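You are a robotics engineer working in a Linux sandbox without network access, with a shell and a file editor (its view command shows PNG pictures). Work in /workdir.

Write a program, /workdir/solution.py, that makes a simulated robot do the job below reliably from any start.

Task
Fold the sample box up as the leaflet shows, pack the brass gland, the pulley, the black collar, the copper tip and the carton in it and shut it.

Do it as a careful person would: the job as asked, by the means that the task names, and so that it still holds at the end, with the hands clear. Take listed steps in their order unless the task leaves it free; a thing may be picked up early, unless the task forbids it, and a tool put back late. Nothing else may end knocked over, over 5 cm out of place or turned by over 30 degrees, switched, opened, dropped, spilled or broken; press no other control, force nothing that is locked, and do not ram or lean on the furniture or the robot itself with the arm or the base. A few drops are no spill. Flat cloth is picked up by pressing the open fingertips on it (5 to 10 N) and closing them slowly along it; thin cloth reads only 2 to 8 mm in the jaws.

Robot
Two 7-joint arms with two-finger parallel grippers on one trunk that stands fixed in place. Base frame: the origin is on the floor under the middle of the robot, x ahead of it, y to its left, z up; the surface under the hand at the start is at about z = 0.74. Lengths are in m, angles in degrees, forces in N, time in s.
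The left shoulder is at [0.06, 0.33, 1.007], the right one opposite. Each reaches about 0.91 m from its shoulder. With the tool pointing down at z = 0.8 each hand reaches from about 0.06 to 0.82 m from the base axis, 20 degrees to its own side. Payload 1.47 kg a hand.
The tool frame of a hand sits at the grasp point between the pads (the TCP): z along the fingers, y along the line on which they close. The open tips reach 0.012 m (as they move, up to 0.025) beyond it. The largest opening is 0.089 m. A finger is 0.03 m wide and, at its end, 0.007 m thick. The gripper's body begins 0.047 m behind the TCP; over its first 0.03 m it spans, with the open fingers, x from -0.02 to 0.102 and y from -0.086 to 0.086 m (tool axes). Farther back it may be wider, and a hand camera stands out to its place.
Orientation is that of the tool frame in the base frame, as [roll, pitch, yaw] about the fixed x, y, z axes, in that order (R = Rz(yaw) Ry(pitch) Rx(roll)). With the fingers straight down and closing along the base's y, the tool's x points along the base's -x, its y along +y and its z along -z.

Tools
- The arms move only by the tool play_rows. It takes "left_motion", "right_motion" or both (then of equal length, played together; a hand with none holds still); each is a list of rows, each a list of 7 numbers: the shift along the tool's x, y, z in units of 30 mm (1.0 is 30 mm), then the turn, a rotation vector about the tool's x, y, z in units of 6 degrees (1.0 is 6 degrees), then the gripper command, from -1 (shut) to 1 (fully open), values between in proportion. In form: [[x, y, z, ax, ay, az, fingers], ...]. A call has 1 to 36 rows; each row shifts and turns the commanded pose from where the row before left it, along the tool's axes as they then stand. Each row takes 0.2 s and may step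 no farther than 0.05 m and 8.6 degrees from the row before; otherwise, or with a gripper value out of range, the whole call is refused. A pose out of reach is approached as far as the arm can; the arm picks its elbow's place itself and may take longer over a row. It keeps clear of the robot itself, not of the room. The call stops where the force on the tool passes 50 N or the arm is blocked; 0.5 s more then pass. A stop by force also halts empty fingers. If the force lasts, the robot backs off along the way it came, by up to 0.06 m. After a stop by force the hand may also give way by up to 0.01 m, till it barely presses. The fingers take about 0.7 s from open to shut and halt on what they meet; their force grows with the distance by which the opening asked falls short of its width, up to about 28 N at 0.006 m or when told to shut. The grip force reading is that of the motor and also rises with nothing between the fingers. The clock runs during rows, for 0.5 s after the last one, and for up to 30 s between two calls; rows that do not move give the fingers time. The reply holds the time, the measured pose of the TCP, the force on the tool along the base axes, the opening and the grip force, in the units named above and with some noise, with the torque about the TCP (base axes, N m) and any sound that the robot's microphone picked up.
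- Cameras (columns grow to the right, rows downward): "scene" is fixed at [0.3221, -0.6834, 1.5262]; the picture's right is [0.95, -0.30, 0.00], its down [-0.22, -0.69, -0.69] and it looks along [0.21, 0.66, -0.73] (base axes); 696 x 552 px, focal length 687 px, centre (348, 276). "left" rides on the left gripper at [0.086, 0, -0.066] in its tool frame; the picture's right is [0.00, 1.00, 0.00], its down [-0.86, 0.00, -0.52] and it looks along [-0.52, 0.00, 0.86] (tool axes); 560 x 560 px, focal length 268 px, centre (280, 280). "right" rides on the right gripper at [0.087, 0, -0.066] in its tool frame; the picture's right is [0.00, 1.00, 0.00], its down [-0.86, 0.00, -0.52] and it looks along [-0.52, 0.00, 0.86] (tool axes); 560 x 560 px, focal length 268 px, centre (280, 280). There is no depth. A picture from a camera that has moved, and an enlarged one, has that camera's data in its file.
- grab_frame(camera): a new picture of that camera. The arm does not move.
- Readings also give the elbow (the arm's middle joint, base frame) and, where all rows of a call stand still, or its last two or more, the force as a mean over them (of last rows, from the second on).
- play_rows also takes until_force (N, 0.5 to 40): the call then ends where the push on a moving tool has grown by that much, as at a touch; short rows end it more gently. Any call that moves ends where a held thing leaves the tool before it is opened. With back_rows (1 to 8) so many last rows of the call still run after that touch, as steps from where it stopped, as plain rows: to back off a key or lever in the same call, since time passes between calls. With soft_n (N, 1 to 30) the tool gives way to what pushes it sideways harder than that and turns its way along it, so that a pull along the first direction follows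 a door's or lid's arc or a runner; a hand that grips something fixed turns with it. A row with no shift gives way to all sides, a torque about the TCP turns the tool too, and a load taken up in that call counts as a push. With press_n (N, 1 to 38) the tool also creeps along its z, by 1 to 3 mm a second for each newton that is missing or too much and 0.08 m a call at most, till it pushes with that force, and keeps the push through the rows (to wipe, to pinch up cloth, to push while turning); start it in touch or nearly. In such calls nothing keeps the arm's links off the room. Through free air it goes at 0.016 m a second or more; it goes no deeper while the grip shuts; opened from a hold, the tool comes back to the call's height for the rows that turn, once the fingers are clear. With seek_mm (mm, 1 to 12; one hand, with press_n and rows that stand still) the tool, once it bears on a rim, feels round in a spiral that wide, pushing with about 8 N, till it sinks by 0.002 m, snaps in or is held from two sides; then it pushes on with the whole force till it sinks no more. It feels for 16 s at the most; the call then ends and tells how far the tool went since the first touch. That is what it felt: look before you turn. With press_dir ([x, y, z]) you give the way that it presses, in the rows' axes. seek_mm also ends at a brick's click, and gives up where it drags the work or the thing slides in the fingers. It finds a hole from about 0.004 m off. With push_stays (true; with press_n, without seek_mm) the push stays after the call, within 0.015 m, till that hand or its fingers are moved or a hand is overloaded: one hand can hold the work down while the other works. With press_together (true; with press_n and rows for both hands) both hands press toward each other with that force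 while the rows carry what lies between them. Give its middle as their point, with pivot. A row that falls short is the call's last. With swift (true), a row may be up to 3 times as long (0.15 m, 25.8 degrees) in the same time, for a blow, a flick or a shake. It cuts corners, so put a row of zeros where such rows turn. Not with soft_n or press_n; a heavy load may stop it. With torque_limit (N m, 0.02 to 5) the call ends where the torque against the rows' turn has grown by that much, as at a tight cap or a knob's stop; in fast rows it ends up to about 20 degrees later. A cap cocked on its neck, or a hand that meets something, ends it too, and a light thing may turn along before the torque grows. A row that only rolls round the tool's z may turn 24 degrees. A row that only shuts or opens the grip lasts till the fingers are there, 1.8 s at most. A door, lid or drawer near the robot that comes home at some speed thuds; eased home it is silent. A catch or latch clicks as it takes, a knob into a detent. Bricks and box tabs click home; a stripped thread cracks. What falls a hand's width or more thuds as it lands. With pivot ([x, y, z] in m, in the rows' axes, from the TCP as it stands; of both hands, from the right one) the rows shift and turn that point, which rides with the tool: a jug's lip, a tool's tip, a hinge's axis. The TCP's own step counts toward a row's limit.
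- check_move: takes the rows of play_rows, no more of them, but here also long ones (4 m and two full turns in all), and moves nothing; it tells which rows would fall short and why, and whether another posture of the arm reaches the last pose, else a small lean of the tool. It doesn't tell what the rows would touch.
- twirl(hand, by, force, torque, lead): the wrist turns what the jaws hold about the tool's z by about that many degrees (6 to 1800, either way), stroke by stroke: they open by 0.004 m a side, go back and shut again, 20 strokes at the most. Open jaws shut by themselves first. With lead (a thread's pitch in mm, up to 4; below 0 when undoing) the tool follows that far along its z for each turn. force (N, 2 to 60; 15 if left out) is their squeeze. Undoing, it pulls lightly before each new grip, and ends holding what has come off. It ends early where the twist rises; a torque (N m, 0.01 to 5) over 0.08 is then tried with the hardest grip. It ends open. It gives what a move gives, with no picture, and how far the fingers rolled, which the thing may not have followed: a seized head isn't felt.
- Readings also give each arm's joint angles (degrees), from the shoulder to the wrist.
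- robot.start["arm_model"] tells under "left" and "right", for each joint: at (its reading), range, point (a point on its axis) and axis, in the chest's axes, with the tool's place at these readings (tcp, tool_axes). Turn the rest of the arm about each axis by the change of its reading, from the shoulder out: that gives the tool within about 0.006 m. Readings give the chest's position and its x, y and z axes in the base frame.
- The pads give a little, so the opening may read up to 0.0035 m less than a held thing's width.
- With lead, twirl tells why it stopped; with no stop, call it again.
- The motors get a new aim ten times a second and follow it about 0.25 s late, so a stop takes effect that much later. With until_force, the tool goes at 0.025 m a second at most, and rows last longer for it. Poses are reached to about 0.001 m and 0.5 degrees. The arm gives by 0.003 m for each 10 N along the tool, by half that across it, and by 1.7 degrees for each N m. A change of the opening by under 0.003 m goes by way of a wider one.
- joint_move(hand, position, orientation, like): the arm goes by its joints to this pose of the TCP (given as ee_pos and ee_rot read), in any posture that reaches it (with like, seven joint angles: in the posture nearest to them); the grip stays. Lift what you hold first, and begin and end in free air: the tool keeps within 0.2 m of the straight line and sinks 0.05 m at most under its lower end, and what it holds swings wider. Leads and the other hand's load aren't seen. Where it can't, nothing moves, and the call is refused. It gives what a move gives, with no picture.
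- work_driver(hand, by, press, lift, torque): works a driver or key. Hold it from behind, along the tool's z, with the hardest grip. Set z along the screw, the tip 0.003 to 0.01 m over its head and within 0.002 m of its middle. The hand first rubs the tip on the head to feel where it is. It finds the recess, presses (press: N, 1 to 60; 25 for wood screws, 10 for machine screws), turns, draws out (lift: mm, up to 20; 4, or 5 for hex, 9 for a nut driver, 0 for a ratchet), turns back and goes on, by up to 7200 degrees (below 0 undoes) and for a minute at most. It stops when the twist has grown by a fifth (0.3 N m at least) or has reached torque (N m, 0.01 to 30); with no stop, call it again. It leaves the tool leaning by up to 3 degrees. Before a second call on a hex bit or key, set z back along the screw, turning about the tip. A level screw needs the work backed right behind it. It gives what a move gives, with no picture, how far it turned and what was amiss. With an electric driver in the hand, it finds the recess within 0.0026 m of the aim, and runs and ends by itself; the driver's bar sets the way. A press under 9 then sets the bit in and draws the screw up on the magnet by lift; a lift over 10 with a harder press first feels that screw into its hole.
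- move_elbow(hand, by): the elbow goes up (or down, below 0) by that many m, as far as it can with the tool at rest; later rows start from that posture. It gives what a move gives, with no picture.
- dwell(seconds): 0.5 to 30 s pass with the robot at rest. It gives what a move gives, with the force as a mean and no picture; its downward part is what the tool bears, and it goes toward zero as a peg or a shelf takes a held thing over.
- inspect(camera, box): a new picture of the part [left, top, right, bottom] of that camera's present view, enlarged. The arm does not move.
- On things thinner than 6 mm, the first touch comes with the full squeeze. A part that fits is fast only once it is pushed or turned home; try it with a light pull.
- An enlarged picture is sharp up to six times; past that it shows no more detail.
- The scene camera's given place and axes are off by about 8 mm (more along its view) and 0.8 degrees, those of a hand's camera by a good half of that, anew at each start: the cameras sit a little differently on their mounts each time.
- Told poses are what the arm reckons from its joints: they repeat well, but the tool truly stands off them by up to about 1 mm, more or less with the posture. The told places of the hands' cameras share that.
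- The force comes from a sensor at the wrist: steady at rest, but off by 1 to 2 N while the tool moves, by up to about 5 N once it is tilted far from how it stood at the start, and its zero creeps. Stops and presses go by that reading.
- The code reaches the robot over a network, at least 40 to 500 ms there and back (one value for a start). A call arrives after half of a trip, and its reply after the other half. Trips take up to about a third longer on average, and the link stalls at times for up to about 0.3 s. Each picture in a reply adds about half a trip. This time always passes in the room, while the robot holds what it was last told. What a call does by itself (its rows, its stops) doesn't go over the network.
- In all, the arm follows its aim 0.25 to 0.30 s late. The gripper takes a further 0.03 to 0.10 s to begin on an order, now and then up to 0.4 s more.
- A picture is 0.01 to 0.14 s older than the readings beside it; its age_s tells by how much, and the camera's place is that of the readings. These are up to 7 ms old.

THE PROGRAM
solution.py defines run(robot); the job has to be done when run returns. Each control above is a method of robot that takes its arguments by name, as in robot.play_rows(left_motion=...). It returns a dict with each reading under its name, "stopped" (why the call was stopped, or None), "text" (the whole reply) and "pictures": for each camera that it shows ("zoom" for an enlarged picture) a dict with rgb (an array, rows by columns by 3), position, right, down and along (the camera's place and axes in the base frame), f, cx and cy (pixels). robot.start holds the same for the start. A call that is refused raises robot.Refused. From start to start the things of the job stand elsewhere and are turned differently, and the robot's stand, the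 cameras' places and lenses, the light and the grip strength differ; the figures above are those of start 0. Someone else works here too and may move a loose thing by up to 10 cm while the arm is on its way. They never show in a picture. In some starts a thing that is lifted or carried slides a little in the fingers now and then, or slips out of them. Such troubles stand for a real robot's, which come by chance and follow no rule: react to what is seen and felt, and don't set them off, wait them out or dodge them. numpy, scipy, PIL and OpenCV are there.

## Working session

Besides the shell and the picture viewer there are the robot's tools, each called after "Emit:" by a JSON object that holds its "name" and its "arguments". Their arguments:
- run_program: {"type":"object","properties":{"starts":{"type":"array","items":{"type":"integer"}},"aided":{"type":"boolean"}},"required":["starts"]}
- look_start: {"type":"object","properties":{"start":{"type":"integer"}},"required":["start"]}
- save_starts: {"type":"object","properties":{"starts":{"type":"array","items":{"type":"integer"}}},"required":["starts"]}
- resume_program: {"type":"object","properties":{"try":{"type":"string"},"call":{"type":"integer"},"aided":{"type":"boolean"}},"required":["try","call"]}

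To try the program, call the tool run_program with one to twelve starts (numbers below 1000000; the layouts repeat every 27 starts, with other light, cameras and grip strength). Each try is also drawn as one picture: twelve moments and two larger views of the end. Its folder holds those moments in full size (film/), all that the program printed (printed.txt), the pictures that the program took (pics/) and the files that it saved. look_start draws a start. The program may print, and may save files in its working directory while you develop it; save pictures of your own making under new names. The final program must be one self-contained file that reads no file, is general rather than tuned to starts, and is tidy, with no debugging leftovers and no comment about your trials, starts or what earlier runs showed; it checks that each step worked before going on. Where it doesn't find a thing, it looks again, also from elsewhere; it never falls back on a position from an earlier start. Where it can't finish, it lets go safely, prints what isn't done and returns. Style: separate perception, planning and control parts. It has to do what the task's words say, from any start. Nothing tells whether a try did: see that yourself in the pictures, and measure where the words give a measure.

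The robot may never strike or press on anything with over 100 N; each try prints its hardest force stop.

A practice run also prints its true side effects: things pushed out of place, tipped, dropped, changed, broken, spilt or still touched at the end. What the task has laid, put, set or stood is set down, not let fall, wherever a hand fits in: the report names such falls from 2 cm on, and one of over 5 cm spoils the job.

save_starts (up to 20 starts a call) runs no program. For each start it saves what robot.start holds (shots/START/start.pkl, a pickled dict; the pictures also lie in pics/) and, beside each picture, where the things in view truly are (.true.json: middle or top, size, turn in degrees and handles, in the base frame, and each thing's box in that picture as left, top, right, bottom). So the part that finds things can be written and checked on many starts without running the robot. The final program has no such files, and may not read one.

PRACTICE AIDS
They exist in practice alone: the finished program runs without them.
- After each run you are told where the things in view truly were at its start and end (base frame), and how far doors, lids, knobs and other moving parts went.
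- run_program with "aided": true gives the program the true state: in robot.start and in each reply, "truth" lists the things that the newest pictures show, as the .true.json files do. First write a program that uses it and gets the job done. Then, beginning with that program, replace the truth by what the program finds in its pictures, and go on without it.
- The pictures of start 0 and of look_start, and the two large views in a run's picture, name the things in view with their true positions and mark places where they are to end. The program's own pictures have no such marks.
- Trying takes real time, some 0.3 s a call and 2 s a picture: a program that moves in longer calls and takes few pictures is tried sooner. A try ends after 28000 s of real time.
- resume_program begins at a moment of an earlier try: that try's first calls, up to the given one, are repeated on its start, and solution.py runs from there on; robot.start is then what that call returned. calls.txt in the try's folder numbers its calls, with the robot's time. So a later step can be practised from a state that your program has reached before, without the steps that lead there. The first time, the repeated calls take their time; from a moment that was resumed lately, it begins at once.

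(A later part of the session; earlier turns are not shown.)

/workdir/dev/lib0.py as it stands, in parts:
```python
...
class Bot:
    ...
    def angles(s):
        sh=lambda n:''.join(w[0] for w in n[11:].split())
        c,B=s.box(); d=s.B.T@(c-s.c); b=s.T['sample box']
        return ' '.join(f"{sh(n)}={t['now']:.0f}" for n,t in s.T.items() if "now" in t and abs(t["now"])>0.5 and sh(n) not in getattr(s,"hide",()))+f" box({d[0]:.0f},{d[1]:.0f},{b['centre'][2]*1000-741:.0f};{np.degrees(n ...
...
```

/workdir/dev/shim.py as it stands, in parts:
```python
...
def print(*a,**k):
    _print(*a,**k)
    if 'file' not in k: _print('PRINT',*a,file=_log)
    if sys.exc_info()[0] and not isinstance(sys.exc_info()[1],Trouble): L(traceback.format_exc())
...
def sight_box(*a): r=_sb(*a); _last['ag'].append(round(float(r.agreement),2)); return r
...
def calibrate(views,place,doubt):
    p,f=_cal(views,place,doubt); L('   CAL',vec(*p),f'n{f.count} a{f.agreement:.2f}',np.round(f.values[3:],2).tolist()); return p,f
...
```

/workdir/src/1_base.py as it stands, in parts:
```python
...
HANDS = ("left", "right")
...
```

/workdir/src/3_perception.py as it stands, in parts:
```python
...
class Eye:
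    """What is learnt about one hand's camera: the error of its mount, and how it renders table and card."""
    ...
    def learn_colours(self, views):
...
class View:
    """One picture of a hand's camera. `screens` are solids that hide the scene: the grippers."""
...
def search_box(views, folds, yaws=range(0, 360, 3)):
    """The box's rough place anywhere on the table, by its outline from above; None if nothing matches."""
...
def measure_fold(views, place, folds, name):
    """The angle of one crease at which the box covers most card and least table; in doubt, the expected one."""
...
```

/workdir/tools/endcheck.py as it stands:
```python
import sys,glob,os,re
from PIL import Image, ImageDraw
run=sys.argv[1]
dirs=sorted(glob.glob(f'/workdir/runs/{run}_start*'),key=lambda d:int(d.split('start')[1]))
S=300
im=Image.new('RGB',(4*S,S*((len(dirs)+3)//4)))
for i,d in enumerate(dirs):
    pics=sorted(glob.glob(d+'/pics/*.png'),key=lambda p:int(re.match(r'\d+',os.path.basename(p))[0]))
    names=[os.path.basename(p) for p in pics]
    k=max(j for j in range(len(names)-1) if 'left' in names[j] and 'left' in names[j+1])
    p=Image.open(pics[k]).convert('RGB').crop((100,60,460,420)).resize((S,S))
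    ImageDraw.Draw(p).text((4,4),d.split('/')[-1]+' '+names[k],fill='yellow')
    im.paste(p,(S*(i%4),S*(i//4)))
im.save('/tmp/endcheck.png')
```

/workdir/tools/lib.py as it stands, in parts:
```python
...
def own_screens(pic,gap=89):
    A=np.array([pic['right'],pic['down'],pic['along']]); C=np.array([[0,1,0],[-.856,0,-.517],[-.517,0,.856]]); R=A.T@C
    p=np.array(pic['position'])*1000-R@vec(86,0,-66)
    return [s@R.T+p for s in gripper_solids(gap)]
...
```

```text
truly, at the start (base frame, m): sample box middle [0.503, 0.021, 0.741], turned -101.0 degrees; brass gland middle [0.526, 0.219, 0.753], turned -54.0 degrees; sample box inside top [0.505, 0.021, 0.743], turned -101.0 degrees; pulley middle [0.592, 0.441, 0.75], turned -177.0 degrees; black collar middle [0.609, 0.279, 0.749], turned 46.0 degrees; copper tip middle [0.416, -0.266, 0.755], turned 46.0 degrees; carton middle [0.558, -0.275, 0.751], turned 36.0 degrees; sample box right side middle [0.483, -0.086, 0.741], turned to 0.0 degrees (shut 90.0, open 0.0); sample box right front ear middle [0.39, -0.069, 0.741], turned to -0.0 degrees (shut 90.0, open 0.0); sample box left front ear middle [0.43, 0.146, 0.741], turned to -0.0 degrees (shut 90.0, open 0.0); sample box right back ear middle [0.572, -0.103, 0.741], turned to 0.0 degrees (shut 90.0, open 0.0); sample box left side middle [0.523, 0.128, 0.741], turned to 0.0 degrees (shut 90.0, open 0.0); sample box front wall middle [0.413, 0.038, 0.741], turned to -0.0 degrees (shut 90.0, open 0.0); sample box wall top middle [0.387, 0.043, 0.741], turned to -0.0 degrees (shut 90.0, open 0.0); sample box inner wall middle [0.362, 0.047, 0.741], turned to 0.0 degrees (shut 90.0, open 0.0); sample box back wall middle [0.593, 0.004, 0.741], turned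 to -0.0 degrees (shut 90.0, open 0.0)
truly, at the end (base frame, m): sample box inside top [0.361, 0.02, 0.743], turned -90.0 degrees; sample box left side middle [0.359, 0.106, 0.764], turned to 89.7 degrees (shut 90.0, open 0.0); sample box left lid wing middle [0.364, 0.102, 0.767], turned to 88.8 degrees (shut 90.0, open 0.0); sample box right side middle [0.359, -0.067, 0.764], turned to 89.8 degrees (shut 90.0, open 0.0); sample box right lid wing middle [0.364, -0.062, 0.767], turned to 89.0 degrees (shut 90.0, open 0.0); sample box lid middle [0.366, 0.02, 0.784], turned to 95.0 degrees (shut 90.0, open 0.0); sample box wall top middle [0.293, 0.02, 0.787], turned to 82.6 degrees (shut 90.0, open 0.0); sample box inner wall middle [0.297, 0.02, 0.765], turned to 96.5 degrees (shut 90.0, open 0.0); sample box lid flap middle [0.302, 0.02, 0.763], turned to 84.5 degrees (shut 90.0, open 0.0); sample box front wall middle [0.29, 0.02, 0.764], turned to 89.4 degrees (shut 90.0, open 0.0); sample box back wall middle [0.429, 0.02, 0.764], turned to 87.3 degrees (shut 90.0, open 0.0)
truly, parts that move: sample box right side turns from 90 (shut) to 0 (open) degrees: 0 at the start, 0 to 145.4 on the way, 89.8 at the end; sample box right front ear turns from 90 (shut) to 0 (open) degrees: -0 at the start, -23.4 to 172 on the way, 89.6 at the end; sample box left front ear turns from 90 (shut) to 0 (open) degrees: -0 at the start, -21.9 to 172 on the way, 89.6 at the end; sample box right back ear turns from 90 (shut) to 0 (open) degrees: 0 at the start, -23.3 to 172 on the way, 89.4 at the end; sample box left side turns from 90 (shut) to 0 (open) degrees: 0 at the start, 0 to 144.8 on the way, 89.7 at the end; sample box front wall turns from 90 (shut) to 0 (open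) degrees: -0 at the start, -0.1 to 90.7 on the way, 89.4 at the end; sample box wall top turns from 90 (shut) to 0 (open) degrees: -0 at the start, -0 to 86.1 on the way, 82.6 at the end; sample box inner wall turns from 90 (shut) to 0 (open) degrees: 0 at the start, 0 to 124.6 on the way, 96.5 at the end
pack the pulley: the pulley left the fingers
pack the brass gland: the brass gland left the fingers
shut the lid: the lid has sprung up again
The box is packed and shut.

start 120: the program ran to its end; ended at 965 s after 485 calls; force stops 0; side effects: none; picture: runs/122_start120/film.png
truly, at the start (base frame, m): sample box middle [0.436, 0.088, 0.741], turned -83.0 degrees; brass gland middle [0.49, 0.272, 0.753], turned 50.0 degrees; sample box inside top [0.438, 0.088, 0.743], turned -83.0 degrees; pulley middle [0.32, 0.292, 0.75], turned -107.0 degrees; black collar middle [0.297, 0.221, 0.749], turned -157.0 degrees; copper tip middle [0.415, -0.13, 0.755], turned -26.0 degrees; carton middle [0.44, -0.298, 0.751], turned 91.0 degrees; sample box right side middle [0.449, -0.02, 0.741], turned to 0.0 degrees (shut 90.0, open 0.0); sample box right front ear middle [0.355, -0.031, 0.741], turned to -0.0 degrees (shut 90.0, open 0.0); sample box right back ear middle [0.539, -0.009, 0.741], turned to 0.0 degrees (shut 90.0, open 0.0); sample box front wall middle [0.345, 0.077, 0.741], turned to -0.0 degrees (shut 90.0, open 0.0); sample box right lid wing middle [0.628, 0.012, 0.741], turned to 0.0 degrees (shut 90.0, open 0.0); sample box back wall middle [0.527, 0.099, 0.741], turned to -0.0 degrees (shut 90.0, open 0.0); sample box wall top middle [0.319, 0.074, 0.741], turned to -0.0 degrees (shut 90.0, open 0.0); sample box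 inner wall middle [0.294, 0.071, 0.741], turned to 0.0 degrees (shut 90.0, open 0.0); sample box lid middle [0.613, 0.11, 0.741], turned to 0.0 degrees (shut 90.0, open 0.0)
truly, at the end (base frame, m): sample box inside top [0.371, 0.149, 0.743], turned -90.0 degrees; sample box left side middle [0.368, 0.236, 0.764], turned to 89.6 degrees (shut 90.0, open 0.0); sample box left lid wing middle [0.373, 0.232, 0.767], turned to 89.6 degrees (shut 90.0, open 0.0); sample box wall top middle [0.303, 0.149, 0.787], turned to 82.1 degrees (shut 90.0, open 0.0); sample box lid middle [0.376, 0.15, 0.784], turned to 95.0 degrees (shut 90.0, open 0.0); sample box inner wall middle [0.307, 0.149, 0.765], turned to 96.9 degrees (shut 90.0, open 0.0); sample box lid flap middle [0.311, 0.149, 0.763], turned to 84.6 degrees (shut 90.0, open 0.0); sample box front wall middle [0.3, 0.149, 0.764], turned to 89.4 degrees (shut 90.0, open 0.0); sample box back wall middle [0.439, 0.15, 0.764], turned to 87.3 degrees (shut 90.0, open 0.0); sample box right lid wing middle [0.375, 0.067, 0.767], turned to 89.6 degrees (shut 90.0, open 0.0); sample box right side middle [0.37, 0.063, 0.764], turned to 89.6 degrees (shut 90.0, open 0.0); leaflet middle [0.741, -0.307, 0.873], turned -79.0 degrees
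truly, parts that move: sample box right side turns from 90 (shut) to 0 (open) degrees: 0 at the start, 0 to 145.5 on the way, 89.6 at the end; sample box right front ear turns from 90 (shut) to 0 (open) degrees: -0 at the start, -23.8 to 172 on the way, 89.6 at the end; sample box right back ear turns from 90 (shut) to 0 (open) degrees: 0 at the start, -23.8 to 172 on the way, 89.4 at the end; sample box front wall turns from 90 (shut) to 0 (open) degrees: -0 at the start, -0.2 to 90.7 on the way, 89.4 at the end; sample box right lid wing turns from 90 (shut) to 0 (open) degrees: 0 at the start, 0 to 172 on the way, 89.6 at the end; sample box back wall turns from 90 (shut) to 0 (open) degrees: -0 at the start, -0.3 to 90.6 on the way, 87.3 at the end; sample box wall top turns from 90 (shut) to 0 (open) degrees: -0 at the start, -0 to 85.8 on the way, 82.1 at the end; sample box inner wall turns from 90 (shut) to 0 (open) degrees: 0 at the start, 0 to 124.9 on the way, 96.9 at the end
The box is packed and shut.

start 121: the program ran to its end; ended at 973 s after 497 calls; force stops 0; side effects: none; picture: runs/122_start121/film.png
truly, at the start (base frame, m): sample box middle [0.599, -0.067, 0.741], turned -73.0 degrees; brass gland middle [0.643, 0.357, 0.753], turned -108.0 degrees; sample box inside top [0.601, -0.067, 0.743], turned -73.0 degrees; pulley middle [0.499, 0.159, 0.75], turned 112.0 degrees; black collar middle [0.394, 0.138, 0.749], turned -75.0 degrees; copper tip middle [0.647, -0.228, 0.755], turned -119.0 degrees; carton middle [0.46, -0.284, 0.751], turned 92.0 degrees; sample box right front ear middle [0.54, -0.199, 0.741], turned to -0.0 degrees (shut 90.0, open 0.0); sample box right side middle [0.631, -0.172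, 0.741], turned to 0.0 degrees (shut 90.0, open 0.0); sample box left front ear middle [0.477, 0.01, 0.741], turned to -0.0 degrees (shut 90.0, open 0.0); sample box left side middle [0.567, 0.037, 0.741], turned to 0.0 degrees (shut 90.0, open 0.0); sample box wall top middle [0.486, -0.101, 0.741], turned to -0.0 degrees (shut 90.0, open 0.0); sample box front wall middle [0.511, -0.094, 0.741], turned to -0.0 degrees (shut 90.0, open 0.0); sample box inner wall middle [0.462, -0.109, 0.741], turned to 0.0 degrees (shut 90.0, open 0.0); sample box right back ear middle [0.718, -0.145, 0.741], turned to 0.0 degrees (shut 90.0, open 0.0); sample box left back ear middle [0.655, 0.063, 0.741], turned to 0.0 degrees (shut 90.0, open 0.0)
truly, at the end (base frame, m): sample box inside top [0.406, 0.021, 0.743], turned -90.0 degrees; sample box left side middle [0.405, 0.108, 0.764], turned to 89.7 degrees (shut 90.0, open 0.0); sample box left lid wing middle [0.41, 0.103, 0.766], turned to 89.7 degrees (shut 90.0, open 0.0); sample box right side middle [0.404, -0.066, 0.764], turned to 89.7 degrees (shut 90.0, open 0.0); sample box right lid wing middle [0.409, -0.061, 0.766], turned to 89.6 degrees (shut 90.0, open 0.0); sample box wall top middle [0.338, 0.021, 0.787], turned to 82.1 degrees (shut 90.0, open 0.0); sample box lid middle [0.411, 0.021, 0.783], turned to 95.6 degrees (shut 90.0, open 0.0); sample box inner wall middle [0.342, 0.021, 0.765], turned to 96.9 degrees (shut 90.0, open 0.0); sample box front wall middle [0.335, 0.021, 0.764], turned to 89.4 degrees (shut 90.0, open 0.0); sample box lid flap middle [0.347, 0.021, 0.762], turned to 84.0 degrees (shut 90.0, open 0.0); sample box back wall middle [0.474, 0.021, 0.764], turned to 87.4 degrees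 (shut 90.0, open 0.0)
truly, parts that move: sample box right front ear turns from 90 (shut) to 0 (open) degrees: -0 at the start, -24.2 to 172 on the way, 89.6 at the end; sample box right side turns from 90 (shut) to 0 (open) degrees: 0 at the start, 0 to 145.7 on the way, 89.7 at the end; sample box left front ear turns from 90 (shut) to 0 (open) degrees: -0 at the start, -24.1 to 172 on the way, 89.6 at the end; sample box left side turns from 90 (shut) to 0 (open) degrees: 0 at the start, -0.1 to 145.7 on the way, 89.7 at the end; sample box wall top turns from 90 (shut) to 0 (open) degrees: -0 at the start, -0 to 86.7 on the way, 82.1 at the end; sample box front wall turns from 90 (shut) to 0 (open) degrees: -0 at the start, -0.2 to 90.7 on the way, 89.4 at the end; sample box inner wall turns from 90 (shut) to 0 (open) degrees: 0 at the start, 0 to 123.9 on the way, 96.9 at the end; sample box right back ear turns from 90 (shut) to 0 (open) degrees: 0 at the start, -24.2 to 172 on the way, 89.4 at the end
The box is packed and shut.

start 124: the program ran to its end; ended at 937 s after 514 calls; force stops 0; side effects: none; picture: runs/122_start124/film.png
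truly, at the start (base frame, m): sample box middle [0.56, 0.078, 0.741], turned -70.0 degrees; brass gland middle [0.459, 0.259, 0.753], turned -168.0 degrees; sample box inside top [0.561, 0.078, 0.743], turned -70.0 degrees; pulley middle [0.364, 0.223, 0.75], turned -44.0 degrees; black collar middle [0.605, 0.258, 0.749], turned 87.0 degrees; copper tip middle [0.394, -0.137, 0.755], turned 131.0 degrees; carton middle [0.495, -0.163, 0.751], turned -142.0 degrees; sample box right front ear middle [0.507, -0.056, 0.741], turned to -0.0 degrees (shut 90.0, open 0.0); sample box left front ear middle [0.434, 0.149, 0.741], turned to -0.0 degrees (shut 90.0, open 0.0); sample box left side middle [0.523, 0.181, 0.741], turned to 0.0 degrees (shut 90.0, open 0.0); sample box inner wall middle [0.425, 0.03, 0.741], turned to 0.0 degrees (shut 90.0, open 0.0); sample box wall top middle [0.449, 0.038, 0.741], turned to -0.0 degrees (shut 90.0, open 0.0); sample box front wall middle [0.473, 0.047, 0.741], turned to -0.0 degrees (shut 90.0, open 0.0); sample box right side middle [0.596, -0.025, 0.741], turned to 0.0 degrees (shut 90.0, open 0.0); sample box left back ear middle [0.609, 0.211, 0.741], turned to 0.0 degrees (shut 90.0, open 0.0); sample box back wall middle [0.646, 0.108, 0.741], turned to -0.0 degrees (shut 90.0, open 0.0)
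truly, at the end (base frame, m): sample box inside top [0.371, 0.083, 0.743], turned -90.0 degrees; sample box left side middle [0.369, 0.169, 0.764], turned to 89.7 degrees (shut 90.0, open 0.0); sample box left lid wing middle [0.374, 0.165, 0.766], turned to 88.5 degrees (shut 90.0, open 0.0); sample box wall top middle [0.304, 0.082, 0.787], turned to 83.7 degrees (shut 90.0, open 0.0); sample box lid middle [0.377, 0.083, 0.783], turned to 95.6 degrees (shut 90.0, open 0.0); sample box inner wall middle [0.307, 0.082, 0.765], turned to 95.3 degrees (shut 90.0, open 0.0); sample box front wall middle [0.3, 0.082, 0.764], turned to 89.4 degrees (shut 90.0, open 0.0); sample box lid flap middle [0.312, 0.082, 0.762], turned to 84.0 degrees (shut 90.0, open 0.0); sample box back wall middle [0.44, 0.083, 0.764], turned to 87.4 degrees (shut 90.0, open 0.0); sample box right side middle [0.37, -0.004, 0.764], turned to 89.7 degrees (shut 90.0, open 0.0); sample box right lid wing middle [0.376, 0.0, 0.766], turned to 88.6 degrees (shut 90.0, open 0.0)
truly, parts that move: sample box right front ear turns from 90 (shut) to 0 (open) degrees: -0 at the start, -23 to 172 on the way, 89.6 at the end; sample box left front ear turns from 90 (shut) to 0 (open) degrees: -0 at the start, -24.2 to 172 on the way, 89.6 at the end; sample box left side turns from 90 (shut) to 0 (open) degrees: 0 at the start, -0.1 to 145.6 on the way, 89.7 at the end; sample box inner wall turns from 90 (shut) to 0 (open) degrees: 0 at the start, 0 to 126.8 on the way, 95.3 at the end; sample box wall top turns from 90 (shut) to 0 (open) degrees: -0 at the start, -0 to 86.6 on the way, 83.7 at the end; sample box front wall turns from 90 (shut) to 0 (open) degrees: -0 at the start, -0.2 to 90.7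 on the way, 89.4 at the end; sample box right side turns from 90 (shut) to 0 (open) degrees: 0 at the start, 0 to 145.2 on the way, 89.7 at the end; sample box left back ear turns from 90 (shut) to 0 (open) degrees: 0 at the start, -24.2 to 172 on the way, 89.4 at the end
The box is packed and shut.

start 126: the program ran to its end; ended at 947 s after 512 calls; force stops 0; side effects: none; picture: runs/122_start126/film.png
truly, at the start (base frame, m): sample box middle [0.612, 0.129, 0.741], turned -39.0 degrees; brass gland middle [0.439, 0.363, 0.753], turned -50.0 degrees; sample box inside top [0.614, 0.13, 0.743], turned -39.0 degrees; pulley middle [0.42, 0.189, 0.75], turned 118.0 degrees; black collar middle [0.651, 0.465, 0.749], turned 77.0 degrees; copper tip middle [0.434, -0.065, 0.755], turned 106.0 degrees; carton middle [0.348, 0.047, 0.751], turned 91.0 degrees; sample box inner wall middle [0.523, 0.017, 0.741], turned to 0.0 degrees (shut 90.0, open 0.0); sample box left side middle [0.527, 0.197, 0.741], turned to 0.0 degrees (shut 90.0, open 0.0); sample box wall top middle [0.539, 0.037, 0.741], turned to -0.0 degrees (shut 90.0, open 0.0); sample box left front ear middle [0.468, 0.124, 0.741], turned to -0.0 degrees (shut 90.0, open 0.0); sample box left back ear middle [0.585, 0.268, 0.741], turned to 0.0 degrees (shut 90.0, open 0.0); sample box front wall middle [0.555, 0.057, 0.741], turned to -0.0 degrees (shut 90.0, open 0.0); sample box left lid wing middle [0.649, 0.332, 0.741], turned to 0.0 degrees (shut 90.0, open 0.0); sample box right front ear middle [0.638, -0.013, 0.741], turned to -0.0 degrees (shut 90.0, open 0.0); sample box back wall middle [0.67, 0.2, 0.741], turned to -0.0 degrees (shut 90.0, open 0.0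)
truly, at the end (base frame, m): sample box left side middle [0.372, 0.257, 0.764], turned to 89.7 degrees (shut 90.0, open 0.0); sample box left lid wing middle [0.377, 0.253, 0.766], turned to 88.9 degrees (shut 90.0, open 0.0); sample box wall top middle [0.306, 0.171, 0.787], turned to 81.7 degrees (shut 90.0, open 0.0); sample box lid middle [0.379, 0.17, 0.783], turned to 95.6 degrees (shut 90.0, open 0.0); sample box inner wall middle [0.31, 0.171, 0.765], turned to 97.3 degrees (shut 90.0, open 0.0); sample box front wall middle [0.302, 0.171, 0.764], turned to 89.4 degrees (shut 90.0, open 0.0); sample box back wall middle [0.442, 0.17, 0.764], turned to 87.4 degrees (shut 90.0, open 0.0); sample box right side middle [0.372, 0.084, 0.764], turned to 89.8 degrees (shut 90.0, open 0.0)
truly, parts that move: sample box inner wall turns from 90 (shut) to 0 (open) degrees: 0 at the start, 0 to 126 on the way, 97.3 at the end; sample box left side turns from 90 (shut) to 0 (open) degrees: 0 at the start, -0.1 to 145.9 on the way, 89.7 at the end; sample box wall top turns from 90 (shut) to 0 (open) degrees: -0 at the start, -0.2 to 87.4 on the way, 81.7 at the end; sample box left front ear turns from 90 (shut) to 0 (open) degrees: -0 at the start, -24.7 to 172 on the way, 89.6 at the end; sample box left back ear turns from 90 (shut) to 0 (open) degrees: 0 at the start, -24.7 to 172 on the way, 89.4 at the end; sample box front wall turns from 90 (shut) to 0 (open) degrees: -0 at the start, -0.2 to 90.7 on the way, 89.4 at the end; sample box left lid wing turns from 90 (shut) to 0 (open) degrees: 0 at the start, 0 to 172 on the way, 88.9 at the end; sample box right front ear turns from 90 (shut) to 0 (open) degrees: -0 at the start, -23.2 to 172 on the way,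 89.6 at the end
The box is packed and shut.

start 128: the program ran to its end; ended at 915 s after 502 calls; force stops 0; side effects: none; picture: runs/122_start128/film.png
truly, at the start (base frame, m): sample box middle [0.46, 0.094, 0.741], turned -61.0 degrees; brass gland middle [0.471, 0.378, 0.753], turned 68.0 degrees; sample box inside top [0.461, 0.095, 0.743], turned -61.0 degrees; pulley middle [0.315, 0.247, 0.75], turned -7.0 degrees; black collar middle [0.519, 0.296, 0.749], turned -111.0 degrees; copper tip middle [0.392, -0.175, 0.755], turned 2.0 degrees; carton middle [0.347, -0.244, 0.751], turned -57.0 degrees; sample box left lid wing middle [0.571, 0.268, 0.741], turned to 0.0 degrees (shut 90.0, open 0.0); sample box left back ear middle [0.487, 0.233, 0.741], turned to 0.0 degrees (shut 90.0, open 0.0); sample box right front ear middle [0.429, -0.047, 0.741], turned to -0.0 degrees (shut 90.0, open 0.0); sample box wall top middle [0.357, 0.038, 0.741], turned to -0.0 degrees (shut 90.0, open 0.0); sample box inner wall middle [0.334, 0.025, 0.741], turned to 0.0 degrees (shut 90.0, open 0.0); sample box front wall middle [0.379, 0.05, 0.741], turned to -0.0 degrees (shut 90.0, open 0.0); sample box right side middle [0.512, -0.002, 0.741], turned to 0.0 degrees (shut 90.0, open 0.0); sample box left side middle [0.407, 0.19, 0.741], turned to 0.0 degrees (shut 90.0, open 0.0); sample box left front ear middle [0.325, 0.144, 0.741], turned to -0.0 degrees (shut 90.0, open 0.0)
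truly, at the end (base frame, m): sample box left side middle [0.368, 0.257, 0.764], turned to 89.6 degrees (shut 90.0, open 0.0); sample box left lid wing middle [0.373, 0.253, 0.767], turned to 88.6 degrees (shut 90.0, open 0.0); sample box wall top middle [0.304, 0.169, 0.787], turned to 83.3 degrees (shut 90.0, open 0.0); sample box lid middle [0.377, 0.171, 0.784], turned to 95.0 degrees (shut 90.0, open 0.0); sample box inner wall middle [0.308, 0.169, 0.765], turned to 95.7 degrees (shut 90.0, open 0.0); sample box front wall middle [0.301, 0.169, 0.764], turned to 89.4 degrees (shut 90.0, open 0.0); sample box back wall middle [0.44, 0.172, 0.764], turned to 87.3 degrees (shut 90.0, open 0.0); sample box right side middle [0.372, 0.084, 0.764], turned to 90.2 degrees (shut 90.0, open 0.0); leaflet middle [0.7, -0.291, 0.873], turned -75.0 degrees
truly, parts that move: sample box left lid wing turns from 90 (shut) to 0 (open) degrees: 0 at the start, 0 to 172 on the way, 88.6 at the end; sample box left back ear turns from 90 (shut) to 0 (open) degrees: 0 at the start, -24.7 to 172 on the way, 89.4 at the end; sample box right front ear turns from 90 (shut) to 0 (open) degrees: -0 at the start, -23.1 to 172 on the way, 89.6 at the end; sample box wall top turns from 90 (shut) to 0 (open) degrees: -0 at the start, -0 to 86.4 on the way, 83.3 at the end; sample box inner wall turns from 90 (shut) to 0 (open) degrees: 0 at the start, 0 to 128.7 on the way, 95.7 at the end; sample box front wall turns from 90 (shut) to 0 (open) degrees: -0 at the start, -0.2 to 90.7 on the way, 89.4 at the end; sample box right side turns from 90 (shut) to 0 (open) degrees: 0 at the start, 0 to 145.3 on the way, 90.2 at the end; sample box left side turns from 90 (shut) to 0 (open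) degrees: 0 at the start, -0.1 to 145.9 on the way, 89.6 at the end
make room to fold: the fingers touch something beside the black collar
pack the brass gland: the brass gland left the fingers
The box is packed and shut.
```

```bash
cd /workdir; python3 tools/endcheck.py 122
```

```text
(no output)
```

View /tmp/endcheck.png

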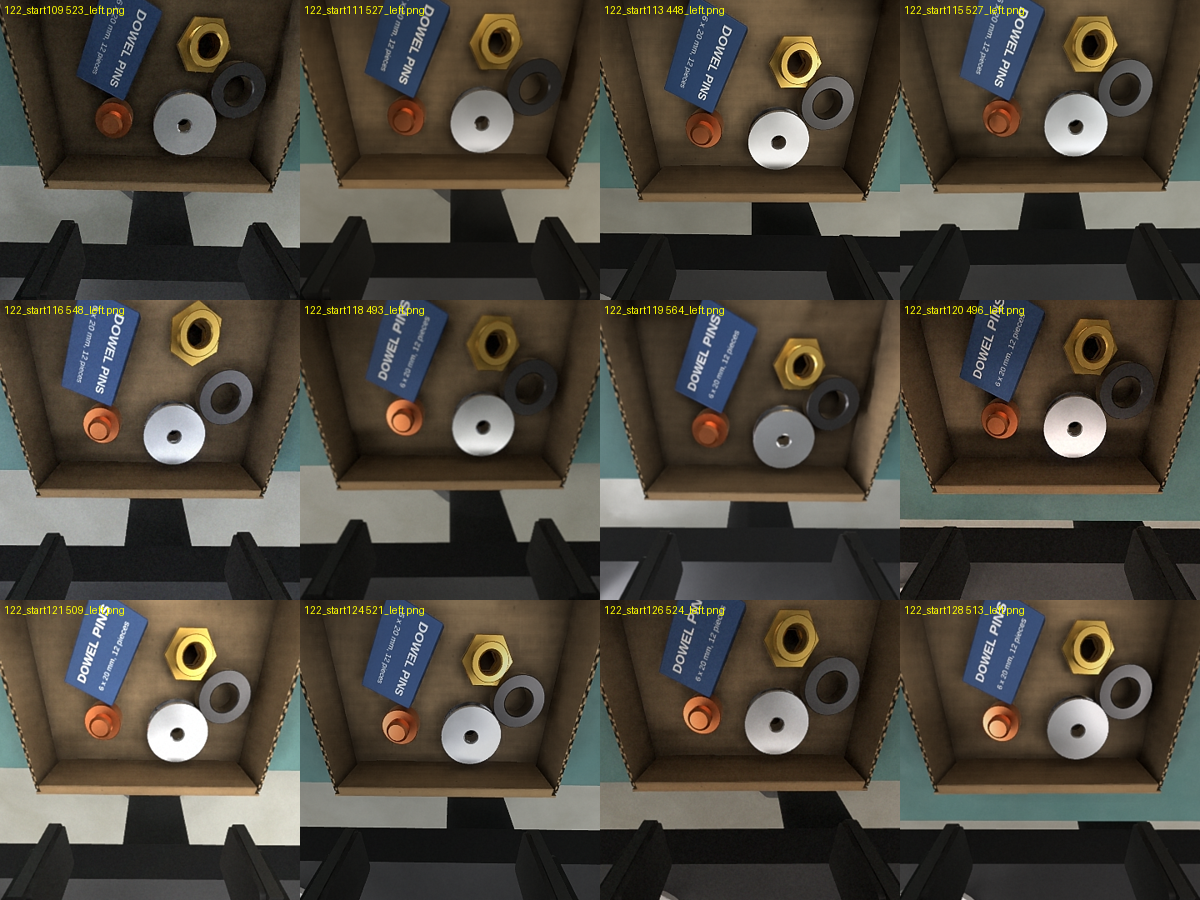

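```bash
cd /workdir; tail -26 runs/122_start119/calls.txt | tr '\n' ';'; ls runs/122_start119/pics/*.png | tail -14; python3 - <<'EOF'
from PIL import Image, ImageDraw
import glob
p=sorted(glob.glob('/workdir/runs/122_start119/pics/*.png'))[-8:]
im=Image.new('RGB',(1200,600))
for i,f in enumerate(p):
    q=Image.open(f).convert('RGB').resize((300,300)); ImageDraw.Draw(q).text((4,4),f.split('/')[-1],fill='yellow'); im.paste(q,(300*(i//2),300*(i%2)))
im.save('/tmp/m.png')
EOF
```

```text
534 1040.0 s play_rows;535 1041.1 s play_rows;536 1042.3 s play_rows;537 1043.4 s play_rows;538 1044.6 s play_rows;539 1046.5 s play_rows;540 1048.0 s play_rows;541 1049.9 s play_rows;542 1051.7 s play_rows;543 1055.5 s play_rows;544 1055.7 s grab_frame;545 1056.0 s grab_frame;546 1059.1 s play_rows;547 1060.3 s play_rows;548 1061.6 s play_rows;549 1062.8 s play_rows;550 1063.0 s grab_frame;551 1063.4 s grab_frame;552 1067.3 s play_rows;553 1068.5 s play_rows;554 1068.7 s grab_frame;555 1069.1 s grab_frame;556 1070.9 s play_rows;557 1072.1 s play_rows;558 1073.5 s play_rows;559 1077.6 s play_rows;runs/122_start119/pics/531_right.png
runs/122_start119/pics/536_left.png
runs/122_start119/pics/545_right.png
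runs/122_start119/pics/558_left.png
runs/122_start119/pics/559_right.png
runs/122_start119/pics/564_left.png
runs/122_start119/pics/567_left.png
runs/122_start119/pics/568_right.png
runs/122_start119/pics/600_left.png
runs/122_start119/pics/601_right.png
runs/122_start119/pics/606_left.png
runs/122_start119/pics/607_right.png
runs/122_start119/pics/610_left.png
runs/122_start119/pics/611_right.png
```

View /tmp/m.png

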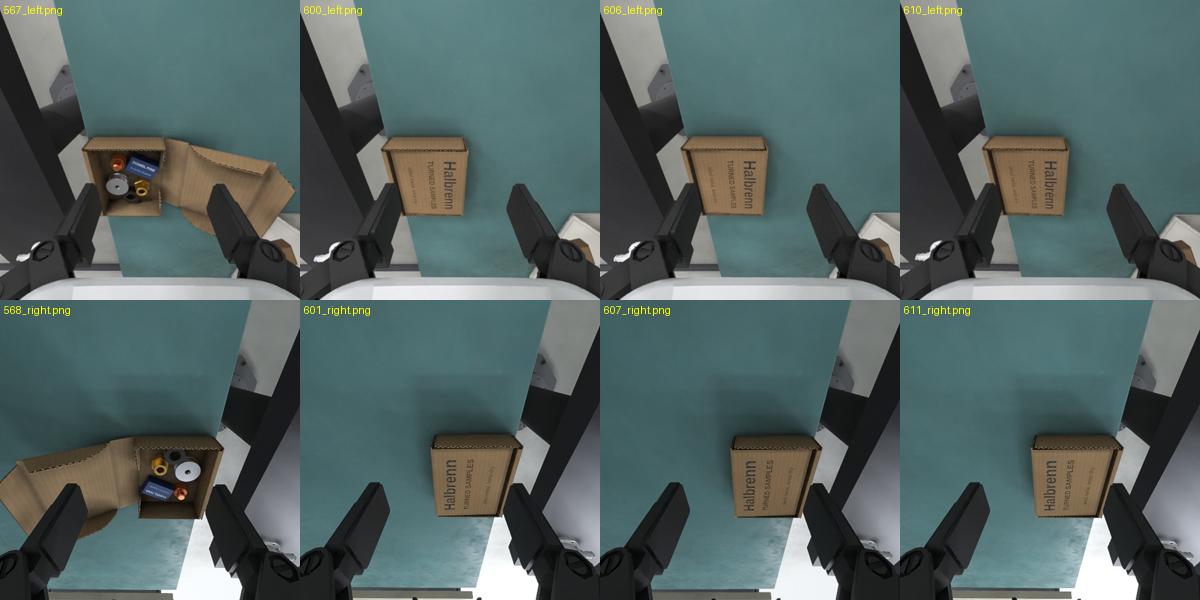

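```bash
cd /workdir; grep -h "FIT.*'lid'" runs/*/log.txt | cut -c1-130 | tail -30; grep -n "def sight_box" -B2 -A42 src/3_perception.py; grep -n "^def fit_box" -A32 src/3_perception.py; cat tools/lib.py
```

```text
   FIT True a [0.99] [460.1  79.1   0.3] {'back wall': 87, 'lid': 92}  box(-1,-0;-0.3)
   FIT True a [0.89] [359.4   0.4  -0.3] {'back wall': 87, 'lid': 93}  box(1,-0;0.3)
   FIT True a [0.97] [370.7  59.6   0.3] {'back wall': 87, 'lid': 93}  box(0,0;-0.1)
   FIT True a [0.97] [461.7  82.1   0.6] {'back wall': 87, 'lid': 92}  box(-1,-0;-0.4)
   FIT True a [0.99] [403.7  10.8   0. ] {'back wall': 87, 'lid': 92}  box(0,0;0.1)
   FIT True a [0.98] [370.1  19.3   0.8] {'back wall': 87, 'lid': 93}  box(1,-0;0.1)
   FIT True a [0.94] [409.4  68.4  -0.9] {'back wall': 87, 'lid': 92}  box(-0,1;0.1)
   FIT True a [0.99] [367.1  17.6   1.5] {'back wall': 87, 'lid': 93}  box(1,1;-0.3)
   FIT True a [0.98] [371.6 147.9   0.5] {'back wall': 87, 'lid': 93}  box(0,0;0.3)
   FIT True a [0.98] [402.5  10.9   0.6] {'back wall': 87, 'lid': 92}  box(1,1;-0.3)
   FIT True a [0.99] [409.7  68.6  -1. ] {'back wall': 87, 'lid': 92}  box(-1,0;0.0)
   FIT True a [0.98] [370.4  19.1   0.7] {'back wall': 87, 'lid': 92}  box(1,-0;0.1)
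   FIT True a [0.82] [462.7  78.4  -1. ] {'back wall': 87, 'lid': 93}  box(-1,-0;-0.0)
   FIT True a [1.0] [459.   80.1  -0.3] {'back wall': 87, 'lid': 92}  box(-0,1;0.3)
   FIT True a [0.98] [370.9  79.2   0.3] {'back wall': 87, 'lid': 92}  box(0,1;-0.1)
   FIT True a [0.81] [469.1  83.1   0.9] {'back wall': 86, 'lid': 93}  box(1,-0;0.1)
   FIT True a [0.96] [369.9 171.4   0.6] {'back wall': 87, 'lid': 92}  box(0,-0;-0.4)
   FIT True a [0.98] [358.8  -1.7   0.1] {'back wall': 87, 'lid': 93}  box(1,2;-0.1)
   FIT True a [0.96] [370.8 170.4   0.1] {'back wall': 87, 'lid': 92}  box(0,1;-0.1)
   FIT True a [0.82] [409.2   7.9  -0.7] {'back wall': 87, 'lid': 93}  box(-1,-1;0.5)
   FIT True a [0.97] [370.   58.4   0.6] {'back wall': 87, 'lid': 92}  box(-0,1;0.3)
   FIT True a [1.0] [406.   70.9  -0.6] {'back wall': 87, 'lid': 92}  box(0,-1;0.6)
   FIT True a [0.83] [409.4  14.8  -0.5] {'back wall': 87, 'lid': 93}  box(-0,-2;0.3)
   FIT True a [0.94] [458.8  80.4  -0.2] {'back wall': 87, 'lid': 92}  box(1,-0;0.1)
   FIT True a [0.99] [408.6  79.5   0.1] {'back wall': 87, 'lid': 92}  box(-1,0;-0.1)
   FIT True a [0.99] [409.   78.9  -0. ] {'back wall': 87, 'lid': 92}  box(-1,1;-0.1)
   FIT True a [0.96] [439.4  34.9   0.6] {'back wall': 87, 'lid': 92}  box(-0,-1;0.4)
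   FIT True a [0.98] [370.9 179.7   2.4] {'back wall': 87, 'lid': 92}  box(1,0;-0.4)
   FIT True a [0.98] [479.4  79.6   0.2] {'back wall': 87, 'lid': 92}  box(-1,-1;-0.2)
   FIT True a [0.77] [446.4  70.8  -1.5] {'back wall': 87, 'lid': 93}  box(-1,-2;0.5)
249-
250-
251:def sight_box(views, rough, folds, springy, unknown):
252-    """Fits the box from a rough place on. Springy creases stand about as thought, unknown ones at any angle."""
253-    if rough is None:
254-        return Sighting(0.0, None, {})
255-    place, folds = fit_box(views, rough, folds, searches=(16, 8))[0], dict(folds)
256-    for name in unknown:
257-        folds[name] = measure_fold(views, place, folds, name)
258-    place, angles, fit = fit_box(views, place, folds, sorted({*springy, *unknown}))
259-    return Sighting(fit.agreement * (fit.count > 40), place._replace(yaw=wrap(place.yaw)), angles)
260-
261-
262-def calibrate(views, place, doubt):
263-    """Finds the flat blank's place together with the errors of the cameras' mounts."""
264-    eyes = list(dict.fromkeys(view.eye for view in views))
265-    solids = joined(box_solids({}))
266-
267-    def model(values):
268-        mounts = dict(zip(eyes, values[3:].reshape(-1, 6)))
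269-        return [Place(*values[:3]).to_base(solid) for solid in solids], [mounts[view.eye] for view in views]
270-    fit = fit_outline(views, [view.card_score() for view in views], model,
271-                      np.concatenate([place] + [eye.mount for eye in eyes]),
272-                      [20, 20, 10] + ([doubt] * 3 + [doubt / 8] * 3) * len(eyes), (16, 10, 5, 3, 3))
273-    for eye, mount in zip(eyes, fit.values[3:].reshape(-1, 6)):
274-        eye.mount = mount
275-    return Place(*fit.values[:3]), fit
276-
277-
278-def find_table(views, blank):
279-    """The table's rims, and the outlines of large things that stand on it."""
280-    grid = Grid(100, 1200, -800, 800, 4)
281-    votes = [view.on_plane(view.is_table(), grid, 0) > 0.5 for view in views]
282-    seen = sum(view.on_plane(view.clear, grid, 0) > 0.99 for view in views)
283-    _, labels, stats, _ = cv2.connectedComponentsWithStats(
284-        cv2.morphologyEx((sum(votes) > 0.4 * seen).astype(np.uint8), cv2.MORPH_OPEN, np.ones((5, 5))))
285-    top = np.isin(labels, 1 + np.flatnonzero(stats[1:, cv2.CC_STAT_AREA] > 1000))
286-    if top.sum() < 10000:
287-        return None
288-    columns, rows = top.sum(0) > 20, top.sum(1) > 20
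289-    near = np.percentile(np.where(top, grid.x, np.inf).min(0)[columns], 35)
290-    far = np.percentile(np.where(top, grid.x, -np.inf).max(0)[columns], 75)
291-    right = np.percentile(np.where(top, grid.y, np.inf).min(1)[rows], 20)
292-    left = np.percentile(np.where(top, grid.y, -np.inf).max(1)[rows], 80)
293-    hidden = (seen > 0) & (sum(votes) == 0) & ~grown(grid.fill(map(blank.to_base, joined(box_solids({})))), 2)
228:def fit_box(views, place, folds, loose=(), searches=(16, 8, 4, 3)):
229-    """Refines the box's place and the angles of the `loose` creases."""
230-    mounts = [view.eye.mount for view in views]
231-
232-    def model(values):
233-        solids = joined(box_solids({**folds, **dict(zip(loose, values[3:]))}))
234-        return [Place(*values[:3]).to_base(solid) for solid in solids], mounts
235-    fit = fit_outline(views, [view.card_score() for view in views], model, [*place, *(folds[n] for n in loose)],
236-                      [6, 6, 3] + [6] * len(loose), searches)
237-    return Place(*fit.values[:3]), dict(zip(loose, fit.values[3:])), fit
238-
239-
240-def measure_fold(views, place, folds, name):
241-    """The angle of one crease at which the box covers most card and least table; in doubt, the expected one."""
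242-    scores = [view.card_score() for view in views]
243-
244-    def merit(angle):
245-        solids = [place.to_base(solid) for solid in joined(box_solids({**folds, name: angle}))]
246-        return (sum(score[view.silhouette(solids) > 0].sum() for view, score in zip(views, scores))
247-                - 2 * abs(angle - folds.get(name, 0)))
248-    return max(range(0, 109, 4), key=merit)
249-
250-
251-def sight_box(views, rough, folds, springy, unknown):
252-    """Fits the box from a rough place on. Springy creases stand about as thought, unknown ones at any angle."""
253-    if rough is None:
254-        return Sighting(0.0, None, {})
255-    place, folds = fit_box(views, rough, folds, searches=(16, 8))[0], dict(folds)
256-    for name in unknown:
257-        folds[name] = measure_fold(views, place, folds, name)
258-    place, angles, fit = fit_box(views, place, folds, sorted({*springy, *unknown}))
259-    return Sighting(fit.agreement * (fit.count > 40), place._replace(yaw=wrap(place.yaw)), angles)
260-
import pickle,json,glob,sys,os,time
for _f in ('1_base','2_models','3_perception','4_planning','5_control','6_job'):
    _p=f'/workdir/src/{_f}.py'
    if os.path.exists(_p): exec(compile(open(_p).read(),_p,'exec'))
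np.set_printoptions(precision=1,suppress=True,linewidth=200)
def load_eyes(st):
    eyes={h:Eye() for h in HANDS}
    for h in HANDS: vars(eyes[h]).update({'grey':st['eyes'][h]['table']+(0.3,0.03,0),**st['eyes'][h]})
    return eyes
def own_screens(pic,gap=89):
    A=np.array([pic['right'],pic['down'],pic['along']]); C=np.array([[0,1,0],[-.856,0,-.517],[-.517,0,.856]]); R=A.T@C
    p=np.array(pic['position'])*1000-R@vec(86,0,-66)
    return [s@R.T+p for s in gripper_solids(gap)]
def true_box(T): b=T['sample box']; return Place(b['centre'][0]*1000,b['centre'][1]*1000,b['yaw']+90)
def shot_truth(s):
    T={}
    for f in glob.glob(f'/workdir/shots/{s}/pics/*.true.json'):
        for t in json.load(open(f))['things']: T[t['name']]=t
    return T
def overlay(view,rgb,solids,col=(255,0,0),k=1):
    im=cv2.resize(rgb,None,fx=k,fy=k,interpolation=cv2.INTER_CUBIC) if rgb.shape[0]==view.shape[0] else rgb
    for s in solids:
        c=view.project(s)
        if not np.isnan(c).any(): cv2.polylines(im,[cv2.convexHull(np.round(((c+.5)*k-.5)*16).astype(np.int32))],True,col,1,cv2.LINE_AA,4)
    return im
```

```bash
cd /workdir; cat runs/122_start119/pics/600_left.json | head -c 600; echo; cat > /tmp/lidreplay.py <<'EOF'
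exec(open('/workdir/tools/lib.py').read())
from PIL import Image
from multiprocessing import Pool
def load(f):
    j=json.load(open(f[:-4]+'.json')); j['rgb']=np.array(Image.open(f).convert('RGB')); return j
def one(d):
    fs=[f for f in sorted(glob.glob(d+'/pics/*.png')) if not os.path.basename(f).startswith('000')]
    hand=lambda f:'left' if 'left' in os.path.basename(f) else 'right'
    eyes={h:Eye() for h in HANDS}
    def views(ff):
        ps=[load(f) for f in ff]; out=[]
        for k in range(0,len(ps),2):
            sc=own_screens(ps[k],88)+own_screens(ps[k+1],88)
            out+=[View(ps[k+i],eyes[hand(ff[k+i])],sc) for i in (0,1)]
        return out
    v=views(fs[:6])
    for e in eyes.values(): e.learn_colours([x for x in v if x.eye is e])
    box,_=calibrate(v,search_box(v,{}),4); box,_=calibrate(v+views(fs[6:8]),box,4)
    calls=''.join('g' if 'grab' in l else 'p' for l in open(d+'/calls.txt'))
    m=[m for m in re.finditer('(?<=p)ggpggpggpp',calls) if m.start()>20][0]; k=calls[:m.start()].count('g')+2
    c=views(fs[k:k+4]); rough=search_box(c,{},np.arange(-9,10,3)); box=sight_box(c,rough,{},set(),()).place; calibrate(c,box,2)
    folds={'left side':90,'right side':90,'front wall':90,'wall top':86,'inner wall':94,'back wall':88,'flap':90,'left wing':90,'right wing':90,'lid':92,**{f'{s} {e} ear':92 for s in HANDS for e in('front','back')}}
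    out=[]; n=3 if '119' in d else 1; place=None; F=dict(folds)
    for i in range(n,0,-1):
        e=views(fs[len(fs)-2*i:len(fs)-2*i+2]); place=place or search_box(e,folds,np.arange(-6,7,3))
        s=sight_box(e,place,F,{'back wall','lid'},('lid',) if i>1 or n==1 else ()); place=s.place; F.update(s.angles)
        out.append((round(s.agreement,2),measure_fold(e,place,folds,'lid'),{k:round(x,1) for k,x in s.angles.items()},round(sum(s.angles.values()),1)))
    return d,out
if __name__=='__main__':
    for r in Pool(4).imap(one,sorted(glob.glob('runs/122_*')+glob.glob('runs/117_*'))): print(*r)
EOF
OMP_NUM_THREADS=1 timeout 500 python3 /tmp/lidreplay.py 2>&1 | sed 's/np.float64//g'
```

```text
{"position": [0.4057, 0.2219, 0.986], "right": [1.0, -0.0012, 0.0026], "down": [-0.0024, -0.8556, 0.5175], "along": [0.0015, -0.5175, -0.8556], "f": 268.2, "cx": 280.0, "cy": 280.0, "age_s": 0.034}
runs/117_start100 [((0.85), 92, {'back wall': (86.6), 'lid': (93.1)}, (179.7))]
runs/117_start102 [((0.98), 92, {'back wall': (86.8), 'lid': (91.9)}, (178.7))]
runs/117_start108 [((0.93), 92, {'back wall': (86.7), 'lid': (92.9)}, (179.6))]
runs/117_start110 [((0.97), 92, {'back wall': (86.6), 'lid': (92.6)}, (179.1))]
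runs/117_start112 [((0.94), 92, {'back wall': (87.1), 'lid': (92.3)}, (179.4))]
runs/117_start114 [((0.98), 92, {'back wall': (86.6), 'lid': (92.8)}, (179.4))]
runs/117_start117 [((0.99), 92, {'back wall': (86.6), 'lid': (92.7)}, (179.3))]
runs/117_start125 [((0.81), 92, {'back wall': (86.6), 'lid': (92.6)}, (179.3))]
runs/117_start78 [((0.91), 92, {'back wall': (86.8), 'lid': (92.8)}, (179.5))]
runs/117_start80 [((0.93), 92, {'back wall': (86.8), 'lid': (92.4)}, (179.1))]
runs/117_start95 [((0.99), 92, {'back wall': (87.1), 'lid': (92.3)}, (179.4))]
runs/117_start96 [((0.98), 92, {'back wall': (87.4), 'lid': (92.1)}, (179.5))]
runs/122_start109 [((0.99), 92, {'back wall': (87.3), 'lid': (91.7)}, (179.0))]
runs/122_start111 [((0.64), 108, {'back wall': (88.4), 'lid': (114.3)}, (202.7))]
runs/122_start113 [((0.93), 92, {'back wall': (86.7), 'lid': (92.6)}, (179.3))]
runs/122_start115 [((0.99), 92, {'back wall': (86.9), 'lid': (92.2)}, (179.0))]
runs/122_start116 [((0.9), 92, {'back wall': (86.2), 'lid': (93.1)}, (179.3))]
runs/122_start118 [((0.97), 92, {'back wall': (87.0), 'lid': (92.3)}, (179.3))]
runs/122_start119 [((0.53), 92, {'back wall': (87.5), 'lid': (29.7)}, (117.2)), ((0.81), 92, {'back wall': (86.9), 'lid': (92.5)}, (179.4)), ((0.79), 92, {'back wall': (86.9), 'lid': (92.6)}, (179.5))]
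runs/122_start120 [((0.99), 92, {'back wall': (86.4), 'lid': (92.5)}, (178.9))]
runs/122_start121 [((0.97), 92, {'back wall': (87.6), 'lid': (92.3)}, (179.9))]
runs/122_start124 [((0.87), 92, {'back wall': (86.7), 'lid': (92.7)}, (179.3))]
runs/122_start126 [((0.95), 92, {'back wall': (87.1), 'lid': (92.0)}, (179.1))]
runs/122_start128 [((0.79), 92, {'back wall': (87.5), 'lid': (92.5)}, (180.0))]
```

```bash
cd /workdir; grep -n "^def lid_push" -A14 src/4_planning.py; grep -n "^def tuck_poses" -A14 src/4_planning.py; grep -n "^def backstop_pose" -A5 src/4_planning.py
```

```text
231:def lid_push(back, angle):
232-    """The far pad behind the lid."""
233-    lean = np.interp(angle, (110, 150), (6, 0))
234-    axes = tool_axes(V, U, lean)
235-    if angle < 90 - lean:
236-        point = lid_point(back, angle, 129) + 14 * axes[:, 2]
237-    else:
238-        point = lid_point(back, angle, np.interp(angle, (100, 150), (115, 92)))
239-    return tip_pose(point, axes, np.interp(angle, (90, 125), (70, 88)), U)
240-
241-
242-def tuck_pose(lid, flap, along_lid, along_flap):
243-    """One fingertip on the lid, the other behind the flap."""
244-    on_lid = lid_point(87, lid, along_lid)
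245-    on_flap = lid_point(87, lid, 128.3) + turn(-V, lid) @ (CARD / 2 * W + turn(-V, flap) @ (along_flap, 0, -CARD / 2))
249:def tuck_poses():
250-    """The flap is bent in and led behind the front wall; then one fingertip alone takes the lid down."""
251-    tuck = [(155, 50, 97, 24), (155, 70, 92, 24), (155, 90, 88, 24), (156, 110, 85, 24), (161, 112, 85, 24),
252-            (165, 110, 85, 22), (168, 106, 85, 20)]
253-    down = [(168.5, 14, 50), (169, 12, 56), (170, 10, 63), (171, 8, 72), (174, 8, 75), (178, 8, 75), (183, 8, 75)]
254-    return [tuck_pose(*values) for values in tuck] + [
255-        tip_pose(lid_point(87, lid, 85), tool_axes(V, -U, lean), gap, U) for lid, lean, gap in down]
256-
257-
258-def backstop_pose():
259-    """Both fingertips behind the back wall."""
260-    axes = tool_axes(U, U, 14)
261-    return tip_pose(vec(72.5, -10, 24) + 15 * axes[:, 0], axes, 70)
262-
263-
258:def backstop_pose():
259-    """Both fingertips behind the back wall."""
260-    axes = tool_axes(U, U, 14)
261-    return tip_pose(vec(72.5, -10, 24) + 15 * axes[:, 0], axes, 70)
262-
263-
```

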